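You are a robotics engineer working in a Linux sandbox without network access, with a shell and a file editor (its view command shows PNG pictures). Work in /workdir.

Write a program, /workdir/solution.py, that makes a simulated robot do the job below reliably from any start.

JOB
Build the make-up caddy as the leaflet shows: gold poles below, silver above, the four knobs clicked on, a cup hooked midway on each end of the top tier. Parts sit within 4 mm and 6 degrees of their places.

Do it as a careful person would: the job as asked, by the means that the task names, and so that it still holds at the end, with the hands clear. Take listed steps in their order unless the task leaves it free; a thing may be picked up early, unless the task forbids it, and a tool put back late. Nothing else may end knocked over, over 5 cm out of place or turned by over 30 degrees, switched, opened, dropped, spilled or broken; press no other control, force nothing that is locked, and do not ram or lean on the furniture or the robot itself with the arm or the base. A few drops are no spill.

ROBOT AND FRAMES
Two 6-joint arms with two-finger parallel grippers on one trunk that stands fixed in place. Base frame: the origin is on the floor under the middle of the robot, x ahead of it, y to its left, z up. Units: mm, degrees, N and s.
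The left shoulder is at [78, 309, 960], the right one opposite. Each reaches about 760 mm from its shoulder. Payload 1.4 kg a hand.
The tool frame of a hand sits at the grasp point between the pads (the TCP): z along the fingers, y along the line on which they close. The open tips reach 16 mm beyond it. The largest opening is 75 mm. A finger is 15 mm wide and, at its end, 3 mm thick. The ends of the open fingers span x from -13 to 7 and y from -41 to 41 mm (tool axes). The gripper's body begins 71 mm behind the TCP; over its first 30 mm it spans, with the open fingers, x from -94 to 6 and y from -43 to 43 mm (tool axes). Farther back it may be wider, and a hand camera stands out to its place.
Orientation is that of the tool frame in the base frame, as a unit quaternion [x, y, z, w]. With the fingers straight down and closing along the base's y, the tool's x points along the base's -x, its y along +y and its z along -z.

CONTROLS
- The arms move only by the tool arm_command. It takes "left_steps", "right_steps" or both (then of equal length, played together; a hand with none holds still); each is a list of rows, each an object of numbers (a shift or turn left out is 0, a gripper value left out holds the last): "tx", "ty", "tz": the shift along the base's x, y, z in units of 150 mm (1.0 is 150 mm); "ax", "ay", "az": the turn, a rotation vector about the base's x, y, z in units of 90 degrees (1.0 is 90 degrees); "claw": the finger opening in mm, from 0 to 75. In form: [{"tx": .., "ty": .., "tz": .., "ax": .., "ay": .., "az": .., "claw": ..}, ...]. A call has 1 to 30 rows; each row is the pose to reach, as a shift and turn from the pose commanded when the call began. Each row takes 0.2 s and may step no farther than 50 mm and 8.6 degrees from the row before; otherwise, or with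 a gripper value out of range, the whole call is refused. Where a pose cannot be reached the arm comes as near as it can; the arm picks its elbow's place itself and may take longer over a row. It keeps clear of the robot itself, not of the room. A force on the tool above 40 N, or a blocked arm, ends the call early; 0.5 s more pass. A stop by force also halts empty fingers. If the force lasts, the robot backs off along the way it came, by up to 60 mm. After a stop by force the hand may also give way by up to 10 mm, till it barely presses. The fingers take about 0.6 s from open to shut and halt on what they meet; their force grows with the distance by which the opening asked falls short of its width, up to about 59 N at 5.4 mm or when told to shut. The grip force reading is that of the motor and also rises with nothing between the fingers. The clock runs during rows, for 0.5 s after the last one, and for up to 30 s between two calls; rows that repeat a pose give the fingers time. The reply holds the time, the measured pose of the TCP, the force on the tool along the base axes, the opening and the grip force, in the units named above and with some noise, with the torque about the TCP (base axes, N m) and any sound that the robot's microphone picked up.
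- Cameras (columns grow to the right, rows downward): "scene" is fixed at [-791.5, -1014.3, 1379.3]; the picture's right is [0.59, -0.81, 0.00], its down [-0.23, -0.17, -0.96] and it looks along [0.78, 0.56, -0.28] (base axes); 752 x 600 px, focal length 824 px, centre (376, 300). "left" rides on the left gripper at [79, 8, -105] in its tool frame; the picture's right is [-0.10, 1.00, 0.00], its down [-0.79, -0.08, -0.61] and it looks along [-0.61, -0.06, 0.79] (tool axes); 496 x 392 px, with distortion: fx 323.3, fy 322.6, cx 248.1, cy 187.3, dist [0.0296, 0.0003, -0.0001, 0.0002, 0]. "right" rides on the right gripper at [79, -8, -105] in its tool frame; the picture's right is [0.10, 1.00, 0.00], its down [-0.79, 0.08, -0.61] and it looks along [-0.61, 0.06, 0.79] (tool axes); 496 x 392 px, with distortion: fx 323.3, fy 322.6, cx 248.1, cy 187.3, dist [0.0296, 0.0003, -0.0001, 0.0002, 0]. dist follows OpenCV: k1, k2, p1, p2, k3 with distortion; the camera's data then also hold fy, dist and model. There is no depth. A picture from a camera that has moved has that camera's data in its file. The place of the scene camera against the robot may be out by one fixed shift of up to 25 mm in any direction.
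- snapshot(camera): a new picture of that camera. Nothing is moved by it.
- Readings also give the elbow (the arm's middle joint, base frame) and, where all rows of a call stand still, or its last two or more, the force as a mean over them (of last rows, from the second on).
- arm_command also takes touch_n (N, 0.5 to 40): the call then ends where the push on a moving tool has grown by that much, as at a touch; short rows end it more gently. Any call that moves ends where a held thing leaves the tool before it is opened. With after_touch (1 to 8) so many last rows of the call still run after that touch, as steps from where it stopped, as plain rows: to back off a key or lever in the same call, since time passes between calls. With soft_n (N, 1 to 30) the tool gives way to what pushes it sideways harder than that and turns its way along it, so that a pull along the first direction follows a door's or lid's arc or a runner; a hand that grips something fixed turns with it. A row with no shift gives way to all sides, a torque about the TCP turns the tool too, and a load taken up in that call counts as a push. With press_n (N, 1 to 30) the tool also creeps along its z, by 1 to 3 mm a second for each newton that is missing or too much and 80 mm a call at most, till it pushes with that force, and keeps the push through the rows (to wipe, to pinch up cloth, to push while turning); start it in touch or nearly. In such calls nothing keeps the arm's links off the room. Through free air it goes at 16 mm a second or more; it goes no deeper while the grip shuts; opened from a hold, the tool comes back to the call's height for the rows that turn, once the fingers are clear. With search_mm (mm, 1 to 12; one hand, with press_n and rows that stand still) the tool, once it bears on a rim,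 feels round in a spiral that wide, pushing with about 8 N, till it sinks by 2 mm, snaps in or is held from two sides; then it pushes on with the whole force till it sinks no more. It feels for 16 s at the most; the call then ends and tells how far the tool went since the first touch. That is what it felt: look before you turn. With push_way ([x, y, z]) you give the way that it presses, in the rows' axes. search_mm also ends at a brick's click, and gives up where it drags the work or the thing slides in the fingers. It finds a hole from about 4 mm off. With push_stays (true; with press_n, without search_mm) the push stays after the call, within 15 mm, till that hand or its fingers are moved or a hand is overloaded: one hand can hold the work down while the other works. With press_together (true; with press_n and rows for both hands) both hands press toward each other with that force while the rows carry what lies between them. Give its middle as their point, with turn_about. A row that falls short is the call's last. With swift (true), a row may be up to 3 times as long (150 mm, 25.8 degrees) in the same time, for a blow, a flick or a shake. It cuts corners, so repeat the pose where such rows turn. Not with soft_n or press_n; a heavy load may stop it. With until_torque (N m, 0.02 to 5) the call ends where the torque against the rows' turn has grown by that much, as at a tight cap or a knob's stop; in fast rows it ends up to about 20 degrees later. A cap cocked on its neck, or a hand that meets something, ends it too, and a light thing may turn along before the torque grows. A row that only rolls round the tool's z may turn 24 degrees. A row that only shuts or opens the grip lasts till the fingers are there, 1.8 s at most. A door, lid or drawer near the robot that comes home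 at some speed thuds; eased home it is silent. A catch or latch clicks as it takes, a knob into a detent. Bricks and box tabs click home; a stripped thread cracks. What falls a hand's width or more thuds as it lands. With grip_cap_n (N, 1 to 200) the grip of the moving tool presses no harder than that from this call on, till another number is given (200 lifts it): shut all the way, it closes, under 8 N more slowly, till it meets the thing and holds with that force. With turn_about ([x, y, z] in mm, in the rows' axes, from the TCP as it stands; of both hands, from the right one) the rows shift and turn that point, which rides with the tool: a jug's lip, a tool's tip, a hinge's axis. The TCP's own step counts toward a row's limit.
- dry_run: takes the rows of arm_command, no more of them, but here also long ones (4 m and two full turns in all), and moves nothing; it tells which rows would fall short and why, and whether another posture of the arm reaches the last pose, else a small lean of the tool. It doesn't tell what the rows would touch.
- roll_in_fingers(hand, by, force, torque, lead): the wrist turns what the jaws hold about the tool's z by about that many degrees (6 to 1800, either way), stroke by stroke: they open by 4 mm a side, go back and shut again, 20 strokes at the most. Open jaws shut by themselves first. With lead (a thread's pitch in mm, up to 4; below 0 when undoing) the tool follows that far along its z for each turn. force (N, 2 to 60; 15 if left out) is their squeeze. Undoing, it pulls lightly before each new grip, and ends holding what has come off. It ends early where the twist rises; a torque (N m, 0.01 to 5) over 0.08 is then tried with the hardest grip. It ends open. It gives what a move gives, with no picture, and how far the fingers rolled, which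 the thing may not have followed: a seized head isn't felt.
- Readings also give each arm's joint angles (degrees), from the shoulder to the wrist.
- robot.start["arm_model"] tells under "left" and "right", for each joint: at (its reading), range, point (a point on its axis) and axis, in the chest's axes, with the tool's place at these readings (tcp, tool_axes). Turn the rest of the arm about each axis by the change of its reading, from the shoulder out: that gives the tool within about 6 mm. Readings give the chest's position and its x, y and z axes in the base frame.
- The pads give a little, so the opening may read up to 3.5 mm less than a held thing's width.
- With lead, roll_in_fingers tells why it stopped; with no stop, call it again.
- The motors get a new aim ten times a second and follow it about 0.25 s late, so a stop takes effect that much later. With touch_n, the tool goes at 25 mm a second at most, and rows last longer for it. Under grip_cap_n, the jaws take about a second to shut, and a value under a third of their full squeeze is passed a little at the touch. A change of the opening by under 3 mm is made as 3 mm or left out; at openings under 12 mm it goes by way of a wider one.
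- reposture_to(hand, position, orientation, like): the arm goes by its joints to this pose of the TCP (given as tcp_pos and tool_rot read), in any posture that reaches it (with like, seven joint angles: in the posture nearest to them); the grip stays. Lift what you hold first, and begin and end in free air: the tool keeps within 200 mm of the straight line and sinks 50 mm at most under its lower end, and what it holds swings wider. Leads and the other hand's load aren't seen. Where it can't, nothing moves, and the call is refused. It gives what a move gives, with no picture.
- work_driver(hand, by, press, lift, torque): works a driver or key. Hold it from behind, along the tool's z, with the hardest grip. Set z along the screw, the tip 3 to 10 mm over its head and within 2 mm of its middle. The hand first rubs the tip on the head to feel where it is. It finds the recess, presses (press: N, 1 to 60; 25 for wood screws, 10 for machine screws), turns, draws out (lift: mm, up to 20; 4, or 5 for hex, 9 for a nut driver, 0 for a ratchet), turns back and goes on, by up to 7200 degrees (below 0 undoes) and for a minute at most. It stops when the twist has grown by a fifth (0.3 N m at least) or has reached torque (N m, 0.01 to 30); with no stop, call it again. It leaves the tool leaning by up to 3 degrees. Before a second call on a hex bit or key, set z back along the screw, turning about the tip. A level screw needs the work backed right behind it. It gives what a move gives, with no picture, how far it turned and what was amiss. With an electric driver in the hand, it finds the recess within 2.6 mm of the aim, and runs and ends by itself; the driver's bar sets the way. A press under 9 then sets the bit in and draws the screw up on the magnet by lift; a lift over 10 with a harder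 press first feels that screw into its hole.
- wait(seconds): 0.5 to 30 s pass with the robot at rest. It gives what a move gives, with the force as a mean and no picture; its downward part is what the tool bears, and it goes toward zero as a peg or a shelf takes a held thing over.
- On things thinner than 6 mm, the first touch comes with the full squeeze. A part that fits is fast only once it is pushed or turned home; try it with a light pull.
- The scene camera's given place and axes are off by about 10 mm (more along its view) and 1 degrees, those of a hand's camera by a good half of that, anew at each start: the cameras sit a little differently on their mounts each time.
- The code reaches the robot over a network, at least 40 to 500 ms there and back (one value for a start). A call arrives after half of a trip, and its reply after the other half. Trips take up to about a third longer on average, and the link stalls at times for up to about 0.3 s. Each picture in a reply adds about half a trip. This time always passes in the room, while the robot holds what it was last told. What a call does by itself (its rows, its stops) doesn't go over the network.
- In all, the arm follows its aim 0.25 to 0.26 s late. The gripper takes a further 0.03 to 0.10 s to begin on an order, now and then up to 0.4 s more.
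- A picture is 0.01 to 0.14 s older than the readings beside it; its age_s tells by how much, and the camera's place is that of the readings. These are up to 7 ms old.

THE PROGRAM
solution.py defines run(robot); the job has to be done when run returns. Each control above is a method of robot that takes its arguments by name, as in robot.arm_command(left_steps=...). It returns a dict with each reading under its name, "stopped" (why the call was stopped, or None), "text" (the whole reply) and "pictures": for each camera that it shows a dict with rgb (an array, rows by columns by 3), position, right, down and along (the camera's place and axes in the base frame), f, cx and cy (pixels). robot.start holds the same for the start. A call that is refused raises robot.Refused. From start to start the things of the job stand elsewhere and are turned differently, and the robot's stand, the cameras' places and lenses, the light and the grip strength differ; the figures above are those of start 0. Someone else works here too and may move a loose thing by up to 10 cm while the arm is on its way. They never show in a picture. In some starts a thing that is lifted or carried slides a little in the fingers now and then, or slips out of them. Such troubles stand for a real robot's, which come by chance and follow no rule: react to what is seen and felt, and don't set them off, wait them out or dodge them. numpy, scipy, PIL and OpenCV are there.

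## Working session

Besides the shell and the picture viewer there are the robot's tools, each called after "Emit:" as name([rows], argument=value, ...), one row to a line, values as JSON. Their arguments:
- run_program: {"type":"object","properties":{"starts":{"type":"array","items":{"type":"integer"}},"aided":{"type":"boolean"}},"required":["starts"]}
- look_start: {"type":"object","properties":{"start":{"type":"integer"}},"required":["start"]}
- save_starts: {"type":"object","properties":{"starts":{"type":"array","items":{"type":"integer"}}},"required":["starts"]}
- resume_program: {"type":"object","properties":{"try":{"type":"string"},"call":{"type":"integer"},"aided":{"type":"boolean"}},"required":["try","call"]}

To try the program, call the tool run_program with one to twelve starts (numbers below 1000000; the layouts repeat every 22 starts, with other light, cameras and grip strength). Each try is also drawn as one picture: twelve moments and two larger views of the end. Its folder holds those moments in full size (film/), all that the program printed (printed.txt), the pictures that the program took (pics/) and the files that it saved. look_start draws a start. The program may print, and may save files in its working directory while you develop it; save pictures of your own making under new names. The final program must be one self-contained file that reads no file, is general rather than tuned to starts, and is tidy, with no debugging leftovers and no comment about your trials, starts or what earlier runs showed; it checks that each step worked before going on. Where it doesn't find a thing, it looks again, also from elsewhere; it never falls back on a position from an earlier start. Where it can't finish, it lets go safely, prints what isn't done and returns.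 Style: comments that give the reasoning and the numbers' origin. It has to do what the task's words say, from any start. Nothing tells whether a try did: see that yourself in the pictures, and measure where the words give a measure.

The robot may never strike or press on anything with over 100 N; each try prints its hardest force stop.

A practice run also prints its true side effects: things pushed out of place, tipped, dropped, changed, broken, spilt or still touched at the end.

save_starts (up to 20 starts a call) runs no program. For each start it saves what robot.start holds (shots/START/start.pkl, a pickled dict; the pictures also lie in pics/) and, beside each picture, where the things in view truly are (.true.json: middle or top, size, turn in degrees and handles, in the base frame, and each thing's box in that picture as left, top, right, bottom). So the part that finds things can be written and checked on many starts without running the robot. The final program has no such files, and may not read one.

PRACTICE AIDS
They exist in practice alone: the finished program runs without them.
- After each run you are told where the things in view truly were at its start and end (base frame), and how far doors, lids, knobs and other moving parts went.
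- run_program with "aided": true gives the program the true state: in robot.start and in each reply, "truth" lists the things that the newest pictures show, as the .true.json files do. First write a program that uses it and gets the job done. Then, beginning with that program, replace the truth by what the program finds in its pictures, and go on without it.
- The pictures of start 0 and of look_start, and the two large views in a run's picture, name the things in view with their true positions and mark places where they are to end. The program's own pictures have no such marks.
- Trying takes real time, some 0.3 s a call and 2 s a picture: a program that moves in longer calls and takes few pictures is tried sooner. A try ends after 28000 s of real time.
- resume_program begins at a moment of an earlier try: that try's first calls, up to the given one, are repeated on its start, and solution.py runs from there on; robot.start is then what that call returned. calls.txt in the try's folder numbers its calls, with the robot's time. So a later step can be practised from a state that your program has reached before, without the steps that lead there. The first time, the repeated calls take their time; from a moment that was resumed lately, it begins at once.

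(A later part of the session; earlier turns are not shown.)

```bash
mkdir -p /workdir/dev; cd /workdir; cat > dev/lib0.py <<'EOF'
import numpy as np, math, pickle, time, json
from scipy.spatial.transform import Rotation as Rot
import cv2
def rv(v): return Rot.from_rotvec(np.radians(v)).as_matrix()
def vr(R): return np.degrees(Rot.from_matrix(R).as_rotvec())
def Rx(a): return rv([a,0,0])
def Ry(a): return rv([0,a,0])
def Rz(a): return rv([0,0,a])
def pose(R=None,p=(0,0,0)):
    T=np.eye(4); 
    if R is not None: T[:3,:3]=R
    T[:3,3]=p; return T
def inv(T): return pose(T[:3,:3].T,-T[:3,:3].T@T[:3,3])
def app(T,P): return np.asarray(P,float)@T[:3,:3].T+T[:3,3]
DOWN=np.diag([-1.,1,-1])
def toolR(az,tilt,roll=0): return Rz(az)@Ry(-tilt)@Rz(roll)@DOWN
SIDE={'left':1,'right':-1}
L1,L2,OFF,L3,L4=264.0,252.24,13.76,74.0,166.3
LO=np.array([-148,-88,2,-88,-88,-118.]);HI=np.array([148,118,175,88,88,118.])
def fk(hand,q):
    # q: yaw(ccw), shoulder, elbow, pitch, side, roll(ccw from above)
    R=Rz(q[0]); p=np.array([60,300*SIDE[hand],960.])+R@[20,0,0]
    p=p+R@Ry(q[1])@[0,0,L1]
    p=p+R@Ry(q[1]+q[2]-OFF)@[0,0,L2]
    R=R@Ry(q[1]+q[2]+q[3]-180); p=p+R@[0,0,-L3]
    R=R@Rx(q[4]); p=p+R@[0,0,-L4]
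    return pose(R@Rz(q[5])@DOWN,p)
def joints(hand,j):
    s=SIDE[hand]
    return np.array([-s*j[0],j[1],j[3],j[4],s*(j[5]-90),s*j[6]])
def ik(hand,T):
    z=T[:3,2]; W=T[:3,3]-L4*z-[60,300*SIDE[hand],960.]
    yaw=math.degrees(math.atan2(W[1],W[0]))
    M=Rz(-yaw)@T[:3,:3]@DOWN
    a,b,c=Rot.from_matrix(M).as_euler('YXZ',degrees=True)
    r=math.hypot(W[0],W[1])-20+L3*math.sin(math.radians(a)); h=W[2]+L3*math.cos(math.radians(a))
    d=math.hypot(r,h)
    if d>=L1+L2: return None
    e=math.degrees(math.acos((d*d-L1*L1-L2*L2)/(2*L1*L2)))
    s=math.degrees(math.atan2(r,h))-math.degrees(math.atan2(L2*math.sin(math.radians(e)),L1+L2*math.cos(math.radians(e))))
    return np.array([yaw,s,e+OFF,a+180-s-e-OFF,b,c])
def margin(hand,T):
    q=ik(hand,T)
    if q is None: return -99
    return min((q-LO).min(),(HI-q).min(),q[2]-OFF-10)
CAM={h:pose(np.array([[-0.10*s,1,0],[-0.79,-0.08*s,-0.61],[-0.61,-0.06*s,0.79]]).T,[79,8*s,-105]) for h,s in SIDE.items()}
for h in CAM:
    u,_,v=np.linalg.svd(CAM[h][:3,:3]); CAM[h][:3,:3]=u@v
def campose(p): 
    R=np.array([p['right'],p['down'],p['along']]).T
    u,_,v=np.linalg.svd(R); return pose(u@v,p['position'])
class Bot:
    def __init__(s,robot):
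        s.r=robot; s.last=robot.start; s.log=[]; s.truth=robot.start.get('truth')
    def T(s,h): return pose(Rot.from_quat(s.last[h+'_tool_rot']).as_matrix(),s.last[h+'_tcp_pos'])
    def q(s,h): return joints(h,s.last[h+'_joint angles'])
    def call(s,name,**k):
        r=getattr(s.r,name)(**k)
        if 'left_tcp_pos' in r: s.last=r
        if 'truth' in r: s.truth=r['truth']
        if r.get('stopped'): print('  stopped:',r['stopped'])
        return r
    def rows(s,T0,Ts,claw=None):
        out=[]
        for T in Ts:
            d=(T[:3,3]-T0[:3,3])/150; a=vr(T[:3,:3]@T0[:3,:3].T)/90
            row=dict(zip(('tx','ty','tz','ax','ay','az'),map(float,[*d,*a])))
            if claw is not None: row['claw']=claw
            out.append(row)
        return out
    def line(s,h,T,step=40,claw=None,hold=0,**k):
        T0=s.T(h); d=T[:3,3]-T0[:3,3]; a=vr(T[:3,:3]@T0[:3,:3].T)
        n=int(max(1,math.ceil(np.linalg.norm(d)/step),math.ceil(np.linalg.norm(a)/8)))
        Ts=[pose(rv(a*i/n)@T0[:3,:3],T0[:3,3]+d*i/n) for i in range(1,n+1)]+[T]*hold
        return s.call('arm_command',**{h+'_steps':s.rows(T0,Ts,claw)},**k)
    def jmove(s,h,T,claw=None):
        q1=ik(h,T); T0=s.T(h); q0=ik(h,T0)
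        n=1
        while True:
            Ts=[fk(h,q0+(q1-q0)*i/n) for i in range(n+1)]
            if all(np.linalg.norm(A[:3,3]-B[:3,3])<48 and np.linalg.norm(vr(A[:3,:3]@B[:3,:3].T))<8.3 for A,B in zip(Ts,Ts[1:])): break
            n+=1
        for i in range(0,n,20):
            r=s.call('arm_command',**{h+'_steps':s.rows(Ts[i],Ts[i+1:i+21],claw)})
        return r
    def snap(s,cam,tag=''):
        r=s.call('snapshot',camera=cam); p=dict(r['pictures'][cam])
        p['cam']=cam; p['tag']=tag; p['truth']=r.get('truth'); p['read']={k:v for k,v in s.last.items() if k not in('pictures','text','truth','arm_model')}
        s.log.append(p); return p
    def save(s): pickle.dump(s.log,open('log.pkl','wb'))
    def things(s,name): return [t for t in s.truth if name in t['name']]
EOF
python3 -c "
import sys; sys.path.insert(0,'dev')
from lib0 import *
np.set_printoptions(precision=2,suppress=True)
for s in range(0,20,3):
    d=pickle.load(open(f'shots/{s}/start.pkl','rb'))
    for h in SIDE:
        q=joints(h,d[h+'_joint angles']); T=fk(h,q); Tr=pose(Rot.from_quat(d[h+'_tool_rot']).as_matrix(),d[h+'_tcp_pos'])
        C=inv(Tr)@campose(d['pictures'][h]); p=d['pictures'][h]
        print(s,h,T[:3,3]-Tr[:3,3],vr(T[:3,:3]@Tr[:3,:3].T),ik(h,Tr)-q,C[:3,3],vr(C[:3,:3]@CAM[h][:3,:3].T),p['f'],p['fy'],p['cx'],p['cy'],p['dist'][:2])
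"

```

```text
0 left [43.98  0.47 -0.28] [-0.06 -0.02 -0.04] [ 4.51 -8.33  8.34 -0.05  0.05 -4.47] [  79.17    6.91 -104.09] [ 0.14 -0.16 -0.04] 323.3 322.6 248.1 187.3 [0.03 0.  ]
0 right [43.91 -0.44 -0.18] [-0.13  0.03  0.03] [-6.11 -7.18  7.15  0.03  0.11  6.08] [  79.2    -8.05 -104.68] [ 0.06 -0.1   0.08] 323.3 322.6 248.1 187.3 [0.03 0.  ]
3 left [44.21  0.06  0.11] [0.07 0.03 0.14] [-4.18 -8.51  9.07 -0.6  -0.03  4.03] [  79.92    7.73 -104.17] [ 0.03 -0.03 -0.23] 323.3 322.6 248.1 187.3 [0.03 0.  ]
3 right [43.96  0.28  0.17] [ 0.08  0.09 -0.04] [ 4.27 -8.28 10.51 -2.25 -0.13 -4.23] [  79.13   -8.03 -104.8 ] [-0.08  0.01  0.15] 323.3 322.6 248.1 187.3 [0.03 0.  ]
6 left [43.78 -0.21 -0.12] [ 0.04 -0.04  0.04] [-4.17 -8.21 10.28 -2.08 -0.04  4.13] [  79.76    8.3  -104.09] [-0.   -0.09 -0.17] 323.3 322.6 248.1 187.3 [0.03 0.  ]
6 right [43.96  0.23  0.64] [-0.01 -0.06 -0.04] [ 4.13 -8.3   9.51 -1.14  0.02 -4.09] [  79.52   -7.83 -104.66] [-0.1  -0.13  0.07] 323.3 322.6 248.1 187.3 [0.03 0.  ]
9 left [44.03  0.24  0.23] [0.11 0.06 0.03] [-5.38 -6.84  9.19 -2.45 -0.    5.35] [  79.91    7.27 -104.4 ] [ 0.02 -0.1   0.02] 323.3 322.6 248.1 187.3 [0.03 0.  ]
9 right [44.02  0.37 -0.36] [-0.06  0.03 -0.04] [ 0.73 -9.45  8.3   1.11  0.06 -0.68] [  79.35   -7.79 -104.37] [ 0.03 -0.16  0.28] 323.3 322.6 248.1 187.3 [0.03 0.  ]
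12 left [43.8  -0.25  0.02] [0.01 0.03 0.03] [-4.18 -8.28 10.02 -1.8   0.02  4.15] [  79.13    6.95 -104.16] [ 0.02 -0.04 -0.18] 323.3 322.6 248.1 187.3 [0.03 0.  ]
12 right [43.58  0.29  0.04] [-0.06  0.05 -0.03] [ 4.12 -8.29  9.77 -1.56 -0.01 -4.09] [  79.41   -7.65 -104.83] [ 0.   -0.04  0.07] 323.3 322.6 248.1 187.3 [0.03 0.  ]
15 left [44.19  0.14 -0.49] [-0.09  0.04 -0.03] [ 3.64 -8.89  9.1  -0.31  0.06 -3.61] [  79.58    7.35 -104.19] [ 0.1  -0.07 -0.12] 323.3 322.6 248.1 187.3 [0.03 0.  ]
15 right [44.01  0.23 -0.11] [-0.03  0.01 -0.04] [ 0.62 -9.65 10.87 -1.24  0.03 -0.58] [  79.15   -7.91 -104.73] [-0.03 -0.11  0.12] 323.3 322.6 248.1 187.3 [0.03 0.  ]
18 left [44.42 -0.05  0.23] [-0.03 -0.04  0.14] [-4.22 -8.44  9.15 -0.65  0.02  4.08] [  78.33    8.04 -104.2 ] [ 0.08 -0.06 -0.19] 323.3 322.6 248.1 187.3 [0.03 0.  ]
18 right [44.25  0.24  0.2 ] [-0.01 -0.03 -0.04] [ 5.69 -7.2   8.39 -1.17  0.02 -5.64] [  79.14   -7.42 -104.56] [-0.01 -0.15  0.14] 323.3 322.6 248.1 187.3 [0.03 0.  ]
```

```bash
cd /workdir; sed -i 's/    return pose(R@Rz(q\[5\])@DOWN,p)/    R=R@Rz(q[5])@DOWN; return pose(R,p+44*R[:,0])/; s/W=T\[:3,3\]-L4\*z-/W=T[:3,3]-L4*z-44*T[:3,0]-/' dev/lib0.py
cat > solution.py <<'EOF'
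import sys; sys.path.insert(0,'/workdir/dev')
from lib0 import *
np.set_printoptions(precision=2,suppress=True)
def view(h,target,dist,az,tilt,roll,px=(0,-0.15)):
    R=toolR(az,tilt,roll); Rc=R@CAM[h][:3,:3]
    ray=np.array([px[0],px[1],1.]); ray/=np.linalg.norm(ray)
    c=np.array(target)-dist*Rc@ray
    return pose(R,c-R@CAM[h][:3,3])
def run(robot):
    t0=time.time()
    b=Bot(robot); rng=np.random.default_rng(1)
    base=np.array(b.things('base')[0]['centre'])
    for h in SIDE:
        home=b.T(h); n=0
        for k in range(5000):
            az=math.degrees(math.atan2(base[1]-300*SIDE[h],base[0]-60))+rng.uniform(-60,60)
            T=view(h,base,rng.uniform(200,340),az,rng.uniform(-15,40),rng.uniform(-40,40),(rng.uniform(-.15,.15),rng.uniform(-.3,-.1)))
            if margin(h,T)<3 or T[2,3]<915 or (T@CAM[h])[2,3]<930 or T[1,3]*SIDE[h]<-40: continue
            b.jmove(h,T); b.call('wait',seconds=0.5); b.snap(h,'cal'); 
            print(h,b.T(h)[:3,3]-T[:3,3],vr(b.T(h)[:3,:3]@T[:3,:3].T),fk(h,b.q(h))[:3,3]-b.T(h)[:3,3],b.q(h),b.last[h+'_ft_force'])
            n+=1
            if n==12: break
        b.jmove(h,fk(h,[40*SIDE[h],0,90,80,0,0]))
    b.save(); print(t0,time.time())
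EOF
```

```text
(no output)
```

Emit:
run_program(starts=[0,19], aided=true)

```text
start 0: the program ran to its end; ended at 116 s after 74 calls; force stops 0; side effects: none; picture: runs/004_start0/film.png
truly, at the start (base frame, mm): pink caddy base middle [559.0, -17.0, 775.0], turned 168.0 degrees; white caddy tier middle [675.0, 277.0, 767.0], turned 86.0 degrees; white caddy tier middle [636.0, -297.0, 767.0], turned 81.0 degrees; long gold pole middle [430.0, 310.0, 813.0], turned -91.0 degrees; short silver pole middle [412.0, -380.0, 797.0], turned -91.0 degrees; long gold pole middle [429.0, 258.0, 813.0], turned -91.0 degrees; short silver pole middle [414.0, -328.0, 797.0], turned -91.0 degrees; long gold pole middle [427.0, 206.0, 813.0], turned -91.0 degrees; short silver pole middle [415.0, -276.0, 797.0], turned -91.0 degrees; long gold pole middle [426.0, 154.0, 813.0], turned -91.0 degrees; short silver pole middle [416.0, -224.0, 797.0], turned -91.0 degrees; pink hanging cup middle [526.0, 196.0, 776.0], turned -162.0 degrees; pink hanging cup middle [512.0, -258.0, 776.0], turned -131.0 degrees; pink ball knob middle [476.0, 131.0, 764.0], turned 63.0 degrees; pink ball knob middle [538.0, 128.0, 764.0], turned 119.0 degrees; pink ball knob middle [526.0, -200.0, 764.0], turned -10.0 degrees
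truly, at the end (base frame, mm): pink caddy base middle [559.0, -17.0, 775.0], turned 168.0 degrees; white caddy tier middle [675.0, 277.0, 767.0], turned 86.0 degrees; white caddy tier middle [636.0, -297.0, 767.0], turned 81.0 degrees; long gold pole middle [430.0, 310.0, 813.0], turned -91.0 degrees; short silver pole middle [412.0, -380.0, 797.0], turned -91.0 degrees; long gold pole middle [429.0, 258.0, 813.0], turned -91.0 degrees; short silver pole middle [414.0, -328.0, 797.0], turned -91.0 degrees; long gold pole middle [427.0, 206.0, 813.0], turned -91.0 degrees; short silver pole middle [415.0, -276.0, 797.0], turned -91.0 degrees; long gold pole middle [426.0, 154.0, 813.0], turned -91.0 degrees; short silver pole middle [416.0, -224.0, 797.0], turned -91.0 degrees; pink hanging cup middle [526.0, 196.0, 776.0], turned -162.0 degrees; pink hanging cup middle [512.0, -258.0, 776.0], turned -131.0 degrees; pink ball knob middle [476.0, 131.0, 764.0], turned 63.0 degrees; pink ball knob middle [538.0, 128.0, 764.0], turned 119.0 degrees; pink ball knob middle [526.0, -200.0, 764.0], turned -10.0 degrees
1.43 -1.35 -0.51] [-0.68  0.33 -0.82] [-0.18 -0.38  0.5 ] [-35.1  40.7  60.9  57.9  -1.3   3.9] [-1.6, 1.7, -1.0]
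left [-0.03  0.7  -1.03] [ 0.24 -0.21  0.5 ] [ 0.19 -0.07  0.  ] [-30.9  40.9  60.5  57.6  -1.8 -42.1] [-1.7, 1.3, -0.8]
left [ 1.03 -1.24 -1.16] [ 0.12 -0.29 -0.14] [0.19 0.12 0.18] [-34.1  40.2  61.9  62.2  -4.5  15.1] [1.7, -1.2, 0.0]
left [-1.59  0.73 -0.71] [-0.37  0.49  0.14] [ 0.04 -0.39  0.24] [-35.4  26.6  84.2  42.9   8.2  10.8] [2.4, -1.0, 0.2]
left [ 2.44 -0.05  3.  ] [-0.34 -0.65  0.17] [ 0.23 -0.25 -0.1 ] [-26.3  51.3  41.   72.2  -8.4 -42.7] [-2.0, 0.9, -0.3]
left [-1.76  0.66  0.6 ] [-0.43  0.21 -0.61] [-0.   -0.3  -0.17] [-38.6  53.   35.1  75.9   4.8  43.8] [-1.5, 1.5, -0.3]
left [ 0.   -1.32 -3.77] [0.12 0.28 0.26] [-0.19 -0.02  0.28] [-26.5  19.1 101.3  22.3  -5.6 -41.1] [0.9, 0.0, -0.5]
left [ 1.38 -0.83  2.67] [-0.66 -0.67 -0.38] [0.36 0.32 0.13] [-35.7  55.3  29.   81.5   0.7  -9.9] [-2.1, 0.8, -1.8]
left [-0.12  0.35  1.62] [0.23 0.43 0.13] [ 0.09 -0.3  -0.27] [-35.3  60.7  26.5  81.4   8.3  25. ] [-1.5, 0.8, -0.2]
right [ 0.49  0.08 -0.01] [-0.17 -0.1   0.16] [-0.16 -0.25  0.01] [25.6 49.3 39.7 80.1  5.8 -8.5] [0.8, 0.9, -0.1]
right [-1.86 -0.58 -2.66] [0.26 0.76 0.32] [ 0.04 -0.49 -0.29] [ 30.4  45.1  54.   70.2  -6.5 -24.6] [1.6, 2.3, 0.7]
right [2.72 0.87 4.75] [ 0.37 -0.57 -0.04] [ 0.26 -0.03  0.33] [ 41.8  52.2  41.7  70.5 -18.7 -28.5] [-1.7, -2.1, 0.0]
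right [ 1.52 -1.69 -0.48] [-0.46 -0.9  -0.53] [-0.09 -0.18  0.01] [14.6 58.  33.3 76.7 25.6 36.6] [-1.8, -0.8, -0.6]
right [-4.7   0.56 -1.9 ] [0.36 1.3  0.49] [-0.33  0.21  0.21] [25.8 23.1 91.4 37.8  2.1 24.9] [1.6, 1.7, 0.7]
right [1.5  0.32 1.7 ] [-0.28 -0.58 -0.09] [ 0.19 -0.11 -0.05] [ 32.6  51.7  41.1  74.3   0.3 -19.3] [-2.1, -2.3, -1.0]
right [ 0.26  0.48 -0.76] [0.01 0.08 0.02] [0.05 0.12 0.12] [ 35.2  47.9  48.7  73.1  -7.6 -24.3] [-1.8, -0.4, -0.2]
right [-1.09 -1.51 -1.45] [-0.49  0.   -0.59] [ 0.2  -0.17 -0.35] [23.  32.5 75.8 51.6  5.7 48.8] [1.1, 1.2, 0.1]
right [ 0.15  0.7  -1.78] [-0.05  0.04 -0.02] [0.13 0.42 0.25] [20.6 26.7 86.8 43.3 14.2 50.1] [1.2, 0.3, 0.8]
right [1.27 2.11 2.18] [ 0.84 -0.77  0.64] [-0.14 -0.15  0.21] [31.9 45.1 52.9 68.6 -2.7 10.2] [-1.5, -1.4, 0.4]
right [-0.34 -1.43 -1.16] [-0.25  1.11 -0.24] [-0.05 -0.05 -0.01] [ 42.4  40.5  62.   67.6 -21.3 -30.3] [1.9, 1.0, 0.0]
right [ 1.4  -0.27  3.29] [-0.38 -0.99 -0.18] [-0.31  0.48  0.29] [ 34.3  51.5  39.3  73.5 -10.1 -51. ] [-3.1, -2.2, 0.0]
1798151312.382297 1798151421.7401953

start 19: the program ran to its end; ended at 91 s after 74 calls; force stops 0; side effects: none; picture: runs/004_start19/film.png
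truly, at the start (base frame, mm): pink caddy base middle [540.0, -107.0, 775.0], turned 0.0 degrees; white caddy tier middle [653.0, 117.0, 767.0], turned -87.0 degrees; white caddy tier middle [610.0, -358.0, 767.0], turned 99.0 degrees; long gold pole middle [384.0, 266.0, 813.0], turned -90.0 degrees; short silver pole middle [383.0, -424.0, 797.0], turned -90.0 degrees; long gold pole middle [384.0, 214.0, 813.0], turned -90.0 degrees; short silver pole middle [383.0, -372.0, 797.0], turned -90.0 degrees; long gold pole middle [384.0, 162.0, 813.0], turned -90.0 degrees; short silver pole middle [383.0, -320.0, 797.0], turned -90.0 degrees; long gold pole middle [384.0, 110.0, 813.0], turned -90.0 degrees; short silver pole middle [383.0, -268.0, 797.0], turned -90.0 degrees; pink hanging cup middle [462.0, 112.0, 776.0], turned -172.0 degrees; pink hanging cup middle [429.0, -317.0, 776.0], turned 91.0 degrees; pink ball knob middle [560.0, 32.0, 764.0], turned 86.0 degrees; pink ball knob middle [330.0, 182.0, 758.0], turned 147.0 degrees; pink ball knob middle [527.0, -210.0, 764.0], turned -11.0 degrees
truly, at the end (base frame, mm): pink caddy base middle [540.0, -107.0, 775.0], turned 0.0 degrees; white caddy tier middle [653.0, 117.0, 767.0], turned -87.0 degrees; white caddy tier middle [610.0, -358.0, 767.0], turned 99.0 degrees; long gold pole middle [384.0, 266.0, 813.0], turned -90.0 degrees; short silver pole middle [383.0, -424.0, 797.0], turned -90.0 degrees; long gold pole middle [384.0, 214.0, 813.0], turned -90.0 degrees; short silver pole middle [383.0, -372.0, 797.0], turned -90.0 degrees; long gold pole middle [384.0, 162.0, 813.0], turned -90.0 degrees; short silver pole middle [383.0, -320.0, 797.0], turned -90.0 degrees; long gold pole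 middle [384.0, 110.0, 813.0], turned -90.0 degrees; short silver pole middle [383.0, -268.0, 797.0], turned -90.0 degrees; pink hanging cup middle [462.0, 112.0, 776.0], turned -172.0 degrees; pink hanging cup middle [429.0, -317.0, 776.0], turned 91.0 degrees; pink ball knob middle [560.0, 32.0, 764.0], turned 86.0 degrees; pink ball knob middle [330.0, 182.0, 758.0], turned 147.0 degrees; pink ball knob middle [527.0, -210.0, 764.0], turned -11.0 degrees
] [0.35 1.06 0.14] [ 0.27 -0.07  0.16] [-43.   36.8  68.8  48.9   8.1  10.5] [1.0, -0.9, 0.8]
left [-0.29  0.59 -0.97] [-0.23 -0.06  0.6 ] [-0.14 -0.33  0.1 ] [-34.7  26.5  90.4  25.3  -5.4 -40.5] [1.2, -0.4, 0.6]
left [ 1.15 -1.99  4.88] [-0.88 -0.35 -0.9 ] [-0.15  0.12 -0.52] [-39.   52.2  39.1  72.    2.6 -13.5] [-2.1, 1.5, -0.4]
left [-0.29  1.88 -3.61] [0.85 0.22 0.97] [-0.37 -0.16 -0.47] [-39.1  46.3  53.   56.4   1.6 -22.3] [1.1, -1.6, -0.1]
left [-0.17 -1.8   0.53] [-0.58  0.18 -0.08] [ 0.03  0.61 -0.09] [-42.9  44.9  50.3  62.4   2.7 -26.6] [1.4, -1.0, 1.2]
left [0.98 0.29 2.56] [ 0.23 -0.29 -0.46] [-0.27 -0.11  0.24] [-39.7  55.1  31.1  74.6   5.2  31.3] [-1.6, 0.8, -0.9]
left [-0.56  2.24 -3.25] [0.51 0.5  0.52] [ 0.03 -0.11 -0.24] [-32.   49.   50.2  58.6 -12.3   7. ] [2.6, -1.0, 1.2]
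left [ 1.18 -3.24  2.98] [-0.71 -0.17 -0.15] [ 0.05 -0.13  0.3 ] [-32.9  49.5  46.8  64.2 -11.3 -10.5] [-0.8, 0.1, 0.0]
left [-0.73  0.77  0.57] [ 0.05 -0.16 -0.1 ] [-0.1   0.17  0.02] [-34.1  56.5  33.7  74.5  -4.7 -12.8] [-3.0, 1.6, -1.2]
right [-0.12 -0.65  1.66] [ 0.08  0.13 -0.26] [-0.28 -0.57 -0.51] [24.9 22.3 90.5 50.4 -9.9 -7.6] [-1.6, 0.3, 0.2]
right [-0.07  0.59 -1.2 ] [-0.28 -0.47  0.58] [ 0.12 -0.25  0.01] [ 20.9  51.5  40.3  82.4  -0.4 -36.9] [-1.8, -0.7, -1.2]
right [-0.73  0.31 -2.71] [-0.58  0.77 -0.71] [0.3  0.02 0.3 ] [17.  38.2 58.9 73.   7.1 32.3] [1.7, -0.5, 1.0]
right [ 0.22 -0.44  0.85] [-0.49  0.02  0.44] [-0.05  0.31  0.33] [ 31.   34.7  62.5  75.1 -14.3 -78.8] [1.1, 0.4, 0.1]
right [ 0.49 -0.33 -0.02] [-0.27 -0.28 -0.47] [0.32 0.13 0.03] [ 24.3  27.4  80.5  60.5  -3.5 -52.7] [0.5, 0.6, 0.3]
right [0.99 1.97 2.67] [-0.08  0.12 -0.2 ] [-0.19  0.04  0.63] [16.4 40.6 57.2 67.4  7.  53.2] [-1.4, -1.0, -0.7]
right [-1.26 -1.18 -2.  ] [-0.1   0.31  0.66] [-0.14  0.05 -0.03] [ 20.4   8.4 111.7  30.7   2.5   2.1] [1.2, -0.1, -0.2]
right [ 2.01 -0.39  1.06] [-0.15 -0.63 -0.51] [-0.31  0.12 -0.06] [12.  39.  58.5 70.6  8.2  3.8] [-1.2, -0.8, -0.6]
right [-2.53 -0.36 -1.47] [0.24 0.63 0.93] [ 0.14 -0.37 -0.19] [ 27.8  26.5  80.9  62.1 -10.9 -31.6] [0.2, -0.3, -0.7]
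right [ 2.68 -0.25  1.15] [-0.25 -0.84 -0.41] [ 0.12 -0.09  0.13] [ 28.   40.6  60.2  72.8  -8.6 -45.4] [-1.9, 0.0, 0.1]
right [-1.1   0.3   0.32] [-0.91  0.13 -0.49] [-0.3   0.11 -0.22] [21.1 49.2 47.8 80.8  3.6 33. ] [0.4, -0.1, 0.7]
right [-1.96  0.25 -2.47] [0.22 0.52 0.61] [ 0.14  0.21 -0.13] [ 28.9  18.2  96.   50.2 -11.8 -24.4] [1.2, 0.7, -0.3]
1798151313.1655126 1798151405.3178961
```

```bash
cd /workdir; cat > dev/mont.py <<'EOF'
import sys,cv2,numpy as np,glob
def mont(ims,cols=3,scale=1.0,labels=None):
    ims=[cv2.resize(i,None,fx=scale,fy=scale,interpolation=cv2.INTER_CUBIC) if scale!=1 else i.copy() for i in ims]
    h=max(i.shape[0] for i in ims); w=max(i.shape[1] for i in ims)
    out=np.zeros((h*((len(ims)+cols-1)//cols),w*cols,3),np.uint8)
    for k,i in enumerate(ims):
        if labels: cv2.putText(i,str(labels[k]),(3,14),0,0.5,(0,255,255),1)
        out[k//cols*h:k//cols*h+i.shape[0],k%cols*w:k%cols*w+i.shape[1]]=i
    return out
if __name__=='__main__':
    fs=sys.argv[3:]
    ims=[cv2.imread(f) for f in fs]
    ims=[cv2.rotate(i,cv2.ROTATE_180) if i.shape[0]==392 else i for i in ims]
    cv2.imwrite('/workdir/tmp/m.png',mont(ims,int(sys.argv[1]),float(sys.argv[2]),[f.split('/')[-1][:-4] for f in fs]))
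EOF
python3 dev/mont.py 3 1 $(ls runs/004_start19/pics/*.png | grep -v 000_ | awk 'NR%3==1' | head -9)
```

```text
(no output)
```

View /workdir/tmp/m.png

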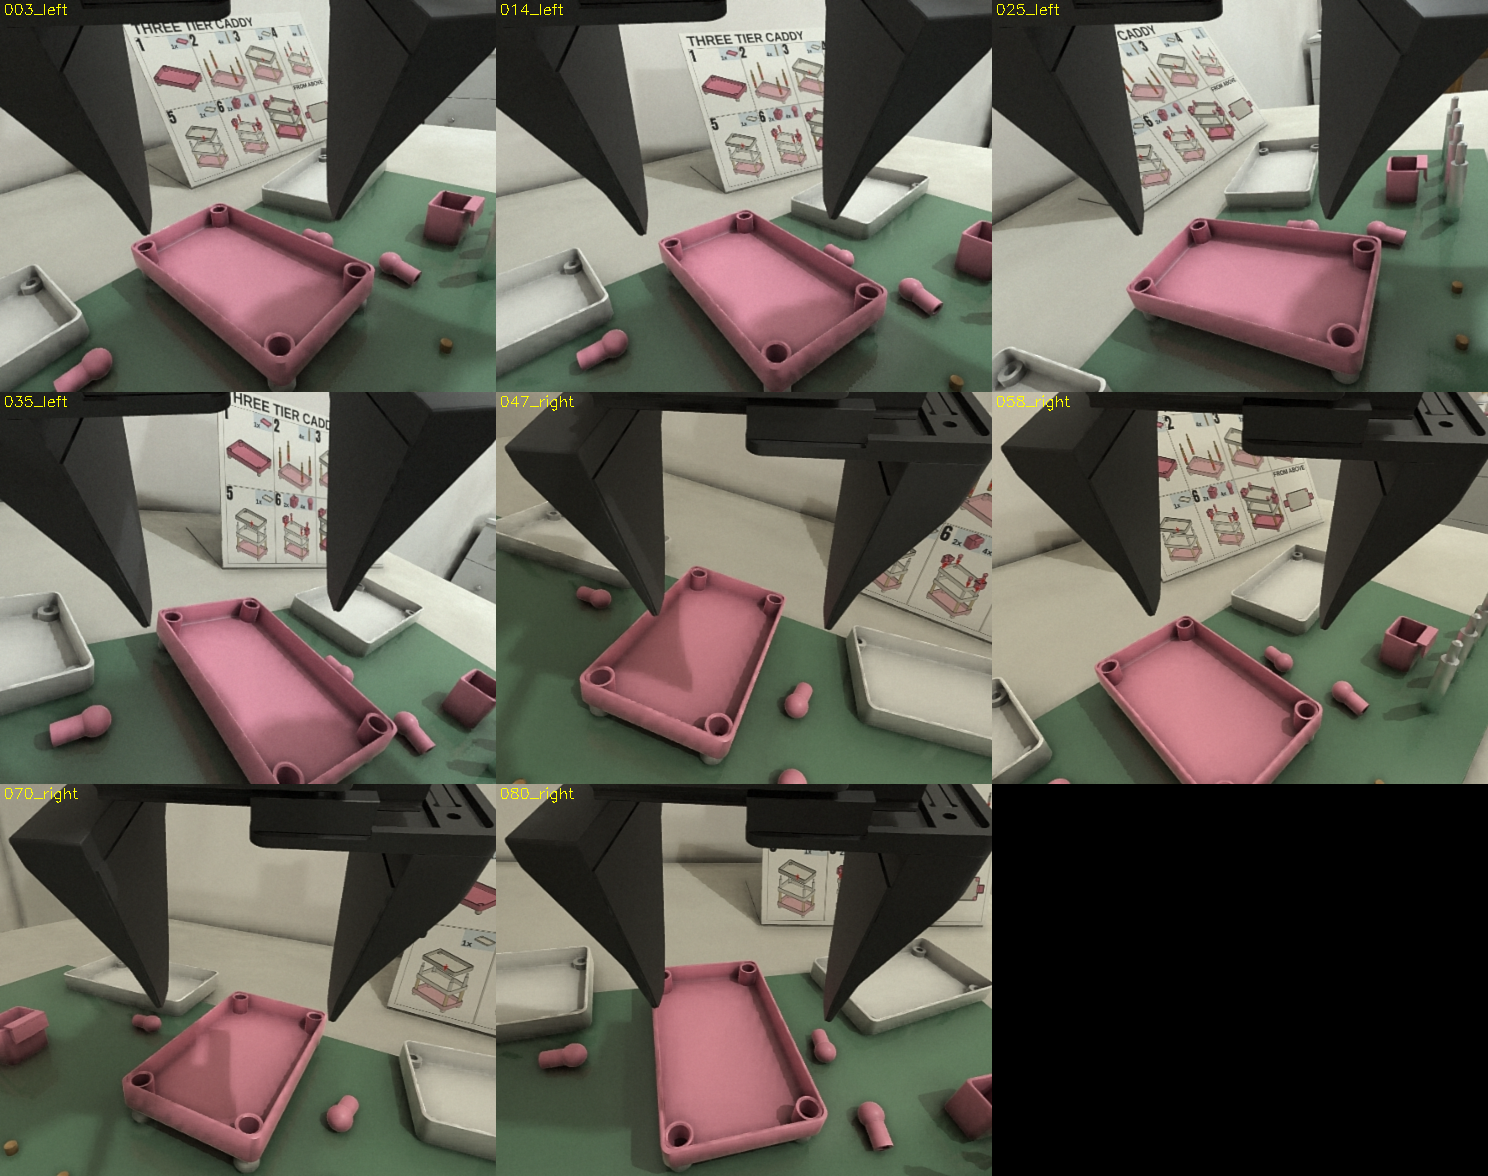

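```bash
cd /workdir; cat >> dev/lib0.py <<'EOF'
def view(h,target,dist,az,tilt,roll,px=(0,-0.15)):
    R=toolR(az,tilt,roll); Rc=R@CAM[h][:3,:3]
    ray=np.array([px[0],px[1],1.]); ray/=np.linalg.norm(ray)
    c=np.array(target)-dist*Rc@ray
    return pose(R,c-R@CAM[h][:3,3])
np.set_printoptions(precision=2,suppress=True,linewidth=200)
def quiet():
    import sys; sys.stdout=open('log.txt','w',buffering=1)
EOF
cat > solution.py <<'EOF'
import sys; sys.path.insert(0,'/workdir/dev')
from lib0 import *
def run(robot):
    quiet(); t0=time.time()
    b=Bot(robot); rng=np.random.default_rng(2)
    th=b.truth
    base=np.array(b.things('base')[0]['centre'])
    for h in SIDE:
        s=SIDE[h]
        pick=lambda n: np.array(max(b.things(n),key=lambda t:t['centre'][1]*s)['centre'])
        tg=[(pick('cup'),5,200),(pick('tier')+[-50,0,0],4,190),(pick('gold' if s>0 else 'silver')+[0,-50*s,0],4,200),(base+[-50,50*s,10],3,160),(pick('knob'),2,200)]
        for P,N,dist in tg:
            n=0
            for k in range(8000):
                az=math.degrees(math.atan2(P[1]-300*s,P[0]-60))+rng.uniform(-100,100)
                T=view(h,P,rng.uniform(dist,dist+50),az,rng.uniform(-25,40),rng.uniform(-10,10),(rng.uniform(-.15,.15),rng.uniform(-.35,-.1)))
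                if margin(h,T)<3 or T[2,3]<905 or (T@CAM[h])[2,3]<915 or T[1,3]*SIDE[h]<-40 or T[0,3]<270: continue
                b.jmove(h,T); b.snap(h,'cal'); n+=1
                if n==N: break
        b.jmove(h,fk(h,[40*SIDE[h],0,90,80,0,0]))
    b.save(); print(t0,time.time())
EOF
```

```text
(no output)
```

Emit:
run_program(starts=[2,18,9,12], aided=true)

```text
start 2: the program ran to its end; ended at 54 s after 29 calls; force stops 0; side effects: none; picture: runs/005_start2/film.png
truly, at the start (base frame, mm): pink caddy base middle [507.0, 22.0, 771.0], turned -179.0 degrees; white caddy tier middle [500.0, 259.0, 767.0], turned -91.0 degrees; white caddy tier middle [532.0, -325.0, 767.0], turned 89.0 degrees; short silver pole middle [289.0, -347.0, 797.0], turned -91.0 degrees; long gold pole middle [301.0, 291.0, 813.0], turned -91.0 degrees; short silver pole middle [290.0, -295.0, 797.0], turned -91.0 degrees; long gold pole middle [300.0, 239.0, 813.0], turned -91.0 degrees; short silver pole middle [291.0, -243.0, 797.0], turned -91.0 degrees; long gold pole middle [299.0, 187.0, 813.0], turned -91.0 degrees; short silver pole middle [292.0, -191.0, 797.0], turned -91.0 degrees; pink hanging cup middle [214.0, 240.0, 764.0], turned 71.0 degrees; pink hanging cup middle [355.0, -349.0, 776.0], turned 75.0 degrees; pink ball knob middle [364.0, 441.0, 755.0], turned -87.0 degrees; pink ball knob middle [382.0, 161.0, 764.0], turned 132.0 degrees; pink ball knob middle [607.0, -159.0, 755.0], turned 113.0 degrees; pink ball knob middle [360.0, -106.0, 764.0], turned 137.0 degrees
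truly, at the end (base frame, mm): pink caddy base middle [507.0, 22.0, 771.0], turned -179.0 degrees; white caddy tier middle [500.0, 259.0, 767.0], turned -91.0 degrees; white caddy tier middle [532.0, -325.0, 767.0], turned 89.0 degrees; long gold pole middle [302.0, 343.0, 813.0], turned -91.0 degrees; short silver pole middle [289.0, -347.0, 797.0], turned -91.0 degrees; long gold pole middle [301.0, 291.0, 813.0], turned -91.0 degrees; short silver pole middle [290.0, -295.0, 797.0], turned -91.0 degrees; long gold pole middle [300.0, 239.0, 813.0], turned -91.0 degrees; short silver pole middle [291.0, -243.0, 797.0], turned -91.0 degrees; long gold pole middle [299.0, 187.0, 813.0], turned -91.0 degrees; short silver pole middle [292.0, -191.0, 797.0], turned -91.0 degrees; pink hanging cup middle [214.0, 240.0, 764.0], turned 71.0 degrees; pink hanging cup middle [355.0, -349.0, 776.0], turned 75.0 degrees; pink ball knob middle [364.0, 441.0, 755.0], turned -87.0 degrees; pink ball knob middle [382.0, 161.0, 764.0], turned 132.0 degrees; pink ball knob middle [607.0, -159.0, 755.0], turned 113.0 degrees

start 18: the program ran to its end; ended at 70 s after 38 calls; force stops 0; side effects: none; picture: runs/005_start18/film.png
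truly, at the start (base frame, mm): pink caddy base middle [499.0, 97.0, 775.0], turned 43.0 degrees; white caddy tier middle [482.0, 324.0, 767.0], turned -90.0 degrees; white caddy tier middle [466.0, -277.0, 767.0], turned 91.0 degrees; long gold pole middle [282.0, 405.0, 813.0], turned -90.0 degrees; short silver pole middle [279.0, -285.0, 797.0], turned -90.0 degrees; long gold pole middle [282.0, 353.0, 813.0], turned -90.0 degrees; short silver pole middle [279.0, -233.0, 797.0], turned -90.0 degrees; long gold pole middle [282.0, 301.0, 813.0], turned -90.0 degrees; short silver pole middle [280.0, -181.0, 797.0], turned -90.0 degrees; long gold pole middle [281.0, 249.0, 813.0], turned -90.0 degrees; short silver pole middle [280.0, -129.0, 797.0], turned -90.0 degrees; pink hanging cup middle [357.0, 265.0, 776.0], turned 90.0 degrees; pink hanging cup middle [359.0, -201.0, 776.0], turned 0.0 degrees; pink ball knob middle [387.0, 413.0, 764.0], turned 75.0 degrees; pink ball knob middle [241.0, 130.0, 763.0], turned -130.0 degrees; pink ball knob middle [318.0, -126.0, 764.0], turned -1.0 degrees
truly, at the end (base frame, mm): pink caddy base middle [499.0, 97.0, 775.0], turned 43.0 degrees; white caddy tier middle [482.0, 324.0, 767.0], turned -90.0 degrees; white caddy tier middle [466.0, -277.0, 767.0], turned 91.0 degrees; long gold pole middle [282.0, 405.0, 813.0], turned -90.0 degrees; short silver pole middle [279.0, -285.0, 797.0], turned -90.0 degrees; long gold pole middle [282.0, 353.0, 813.0], turned -90.0 degrees; short silver pole middle [279.0, -233.0, 797.0], turned -90.0 degrees; long gold pole middle [282.0, 301.0, 813.0], turned -90.0 degrees; short silver pole middle [280.0, -181.0, 797.0], turned -90.0 degrees; long gold pole middle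 [281.0, 249.0, 813.0], turned -90.0 degrees; short silver pole middle [280.0, -129.0, 797.0], turned -90.0 degrees; pink hanging cup middle [357.0, 265.0, 776.0], turned 90.0 degrees; pink hanging cup middle [359.0, -201.0, 776.0], turned 0.0 degrees; pink ball knob middle [387.0, 413.0, 764.0], turned 75.0 degrees; pink ball knob middle [241.0, 130.0, 763.0], turned -130.0 degrees; pink ball knob middle [318.0, -126.0, 764.0], turned -1.0 degrees

start 9: the program ran to its end; ended at 51 s after 29 calls; force stops 0; side effects: none; picture: runs/005_start9/film.png
truly, at the start (base frame, mm): pink caddy base middle [420.0, -103.0, 775.0], turned 89.0 degrees; white caddy tier middle [547.0, 111.0, 767.0], turned -165.0 degrees; white caddy tier middle [528.0, -367.0, 767.0], turned 85.0 degrees; long gold pole middle [269.0, 222.0, 813.0], turned -88.0 degrees; short silver pole middle [294.0, -467.0, 797.0], turned -88.0 degrees; long gold pole middle [271.0, 170.0, 813.0], turned -88.0 degrees; short silver pole middle [292.0, -415.0, 797.0], turned -88.0 degrees; long gold pole middle [273.0, 118.0, 813.0], turned -88.0 degrees; short silver pole middle [290.0, -364.0, 797.0], turned -88.0 degrees; long gold pole middle [274.0, 66.0, 813.0], turned -88.0 degrees; short silver pole middle [288.0, -312.0, 797.0], turned -88.0 degrees; pink hanging cup middle [529.0, -96.0, 776.0], turned -174.0 degrees; pink hanging cup middle [338.0, -395.0, 776.0], turned 13.0 degrees; pink ball knob middle [373.0, 213.0, 764.0], turned -180.0 degrees; pink ball knob middle [324.0, 165.0, 764.0], turned 61.0 degrees; pink ball knob middle [416.0, -258.0, 764.0], turned -96.0 degrees
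truly, at the end (base frame, mm): pink caddy base middle [420.0, -103.0, 775.0], turned 89.0 degrees; white caddy tier middle [547.0, 111.0, 767.0], turned -165.0 degrees; white caddy tier middle [528.0, -367.0, 767.0], turned 85.0 degrees; long gold pole middle [269.0, 222.0, 813.0], turned -88.0 degrees; short silver pole middle [294.0, -467.0, 797.0], turned -88.0 degrees; long gold pole middle [271.0, 170.0, 813.0], turned -88.0 degrees; short silver pole middle [292.0, -415.0, 797.0], turned -88.0 degrees; long gold pole middle [273.0, 118.0, 813.0], turned -88.0 degrees; short silver pole middle [290.0, -364.0, 797.0], turned -88.0 degrees; long gold pole middle [274.0, 66.0, 813.0], turned -88.0 degrees; short silver pole middle [288.0, -312.0, 797.0], turned -88.0 degrees; pink hanging cup middle [529.0, -96.0, 776.0], turned -174.0 degrees; pink hanging cup middle [338.0, -395.0, 776.0], turned 13.0 degrees; pink ball knob middle [373.0, 213.0, 764.0], turned -180.0 degrees; pink ball knob middle [324.0, 165.0, 764.0], turned 61.0 degrees; pink ball knob middle [416.0, -258.0, 764.0], turned -96.0 degrees

start 12: the program ran to its end; ended at 54 s after 29 calls; force stops 0; side effects: none; picture: runs/005_start12/film.png
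truly, at the start (base frame, mm): pink caddy base middle [554.0, -17.0, 775.0], turned 131.0 degrees; white caddy tier middle [505.0, 316.0, 767.0], turned -98.0 degrees; white caddy tier middle [562.0, -280.0, 767.0], turned -76.0 degrees; long gold pole middle [380.0, 353.0, 813.0], turned -89.0 degrees; short silver pole middle [392.0, -337.0, 797.0], turned -89.0 degrees; long gold pole middle [381.0, 301.0, 813.0], turned -89.0 degrees; short silver pole middle [391.0, -285.0, 797.0], turned -89.0 degrees; long gold pole middle [382.0, 249.0, 813.0], turned -89.0 degrees; short silver pole middle [390.0, -233.0, 797.0], turned -89.0 degrees; long gold pole middle [383.0, 197.0, 813.0], turned -89.0 degrees; short silver pole middle [389.0, -181.0, 797.0], turned -89.0 degrees; pink hanging cup middle [674.0, 136.0, 773.0], turned 88.0 degrees; pink hanging cup middle [444.0, -236.0, 776.0], turned -89.0 degrees; pink ball knob middle [375.0, 143.0, 764.0], turned 150.0 degrees; pink ball knob middle [602.0, 140.0, 764.0], turned 123.0 degrees; pink ball knob middle [417.0, -133.0, 764.0], turned 151.0 degrees
truly, at the end (base frame, mm): pink caddy base middle [554.0, -17.0, 775.0], turned 131.0 degrees; white caddy tier middle [505.0, 316.0, 767.0], turned -98.0 degrees; white caddy tier middle [562.0, -280.0, 767.0], turned -76.0 degrees; long gold pole middle [380.0, 353.0, 813.0], turned -89.0 degrees; short silver pole middle [392.0, -337.0, 797.0], turned -89.0 degrees; long gold pole middle [381.0, 301.0, 813.0], turned -89.0 degrees; short silver pole middle [391.0, -285.0, 797.0], turned -89.0 degrees; long gold pole middle [382.0, 249.0, 813.0], turned -89.0 degrees; short silver pole middle [390.0, -233.0, 797.0], turned -89.0 degrees; long gold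 pole middle [383.0, 197.0, 813.0], turned -89.0 degrees; short silver pole middle [389.0, -181.0, 797.0], turned -89.0 degrees; pink hanging cup middle [674.0, 136.0, 773.0], turned 88.0 degrees; pink hanging cup middle [444.0, -236.0, 776.0], turned -89.0 degrees; pink ball knob middle [375.0, 143.0, 764.0], turned 150.0 degrees; pink ball knob middle [602.0, 140.0, 764.0], turned 123.0 degrees; pink ball knob middle [417.0, -133.0, 764.0], turned 151.0 degrees
```

```bash
cd /workdir; tail -n2 runs/005_*/log.txt; for s in 2 18 9 12; do ls runs/005_start$s/pics/*.png | wc -l; done; python3 dev/mont.py 4 0.95 $(ls runs/005_start2/pics/*.png | grep -v 000_ | awk 'NR%2==1' | head -6) $(ls runs/005_start18/pics/*.png | grep -v 000_ | awk 'NR%3==1' | head -6)
```

```text
==> runs/005_start12/log.txt <==
1798151516.9307399 1798151583.6485322

==> runs/005_start18/log.txt <==
1798151515.888018 1798151598.2688398

==> runs/005_start2/log.txt <==
1798151514.4782233 1798151583.821727

==> runs/005_start9/log.txt <==
1798151514.4560518 1798151582.0182376
16
21
16
16
```

View /workdir/tmp/m.png

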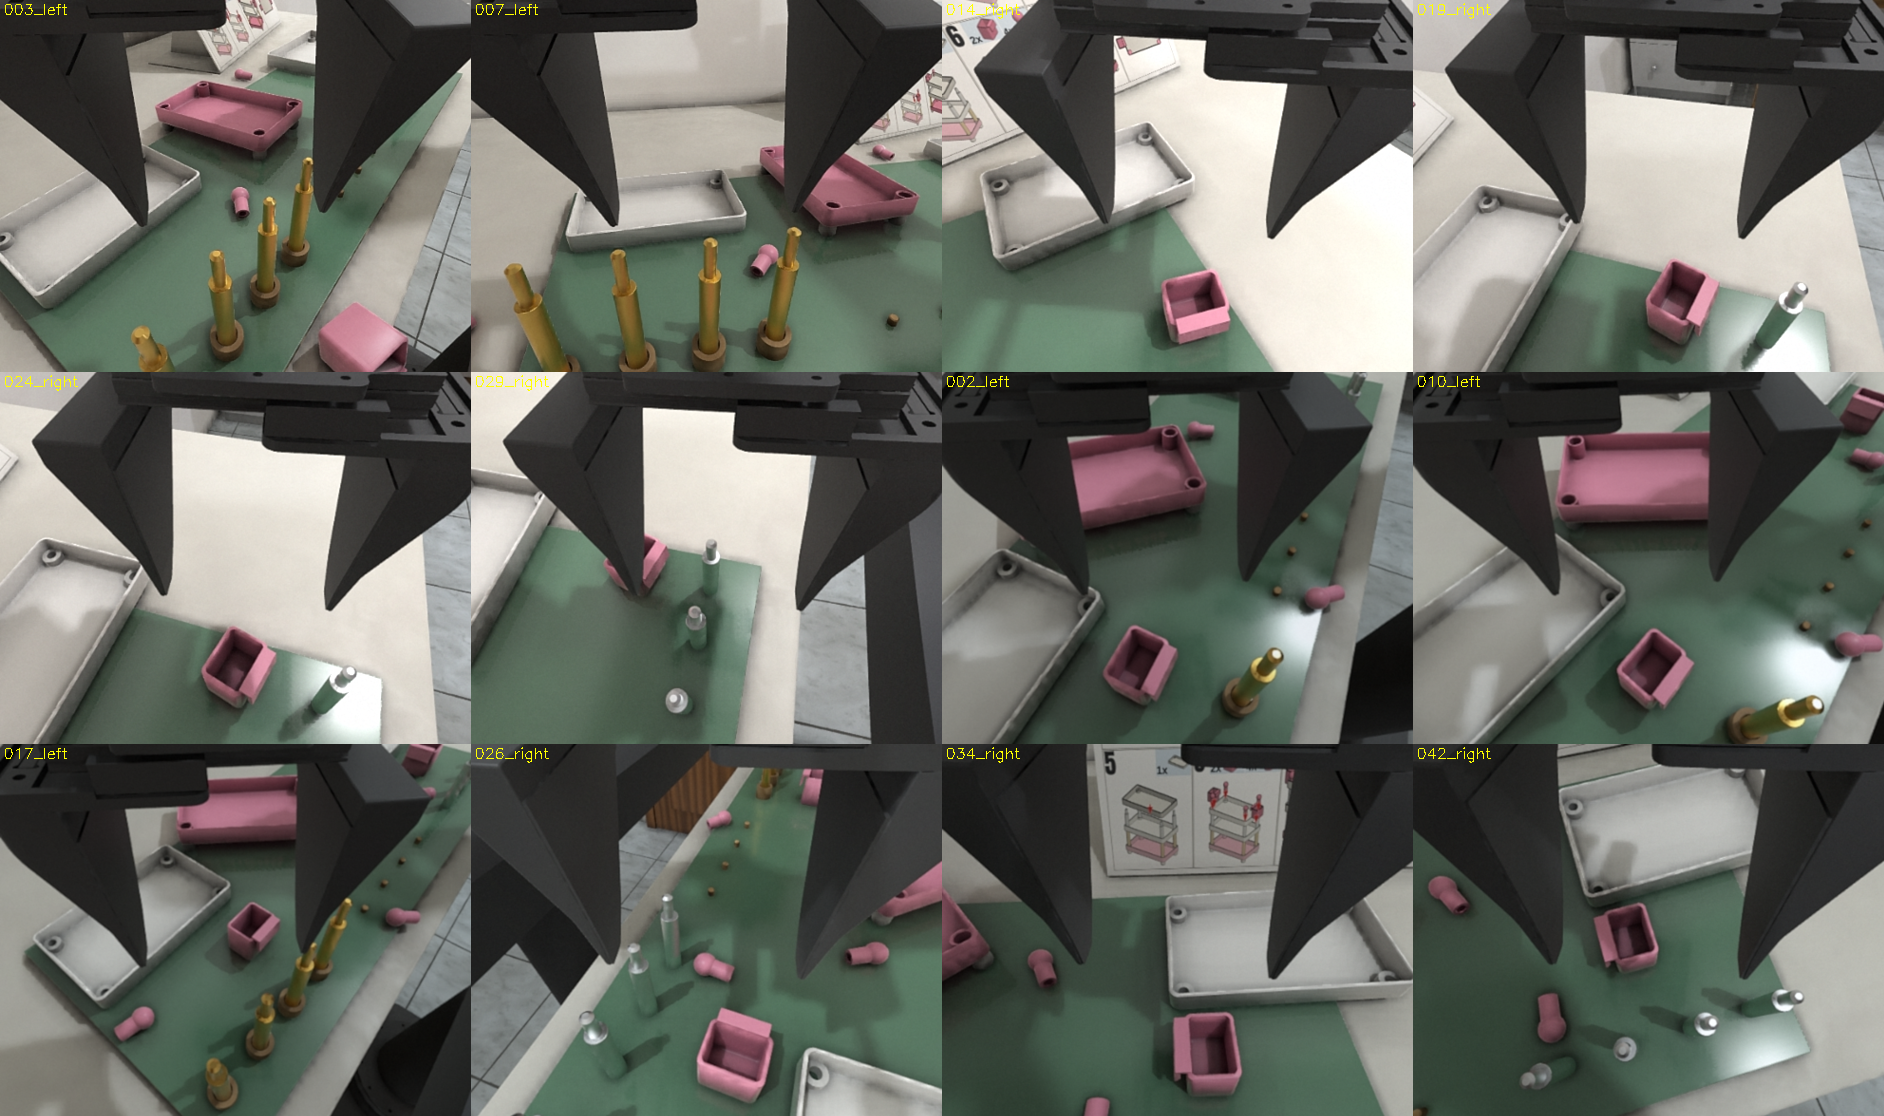

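```bash
cd /workdir; cat > dev/crop.py <<'EOF'
import sys,cv2,numpy as np
sys.path.insert(0,'/workdir/dev')
from mont import mont
# usage: cols scale size file:x:y ...  (x,y in the upright picture)
cols,sc,sz=int(sys.argv[1]),float(sys.argv[2]),int(sys.argv[3]); ims=[]
for a in sys.argv[4:]:
    f,x,y=a.split(':'); i=cv2.imread(f)
    if i.shape[0]==392: i=cv2.rotate(i,cv2.ROTATE_180)
    ims.append(cv2.getRectSubPix(i,(sz,sz),(int(x)-.5,int(y)-.5)))
cv2.imwrite('/workdir/tmp/m.png',mont(ims,cols,sc))
EOF
R=runs/005_start2/pics; Q=runs/005_start18/pics; P=runs/004_start19/pics
python3 dev/crop.py 4 3.6 110 $P/003_left.png:280:337 $P/025_left.png:350:335 $P/035_left.png:375:335 $R/007_left.png:165:310 $R/007_left.png:320:290 $R/003_left.png:430:340 $R/019_right.png:285:315 $R/019_right.png:90:225 $Q/026_right.png:280:325 $Q/034_right.png:280:325 $Q/026_right.png:230:210 $Q/034_right.png:270:200
```

```text
(no output)
```

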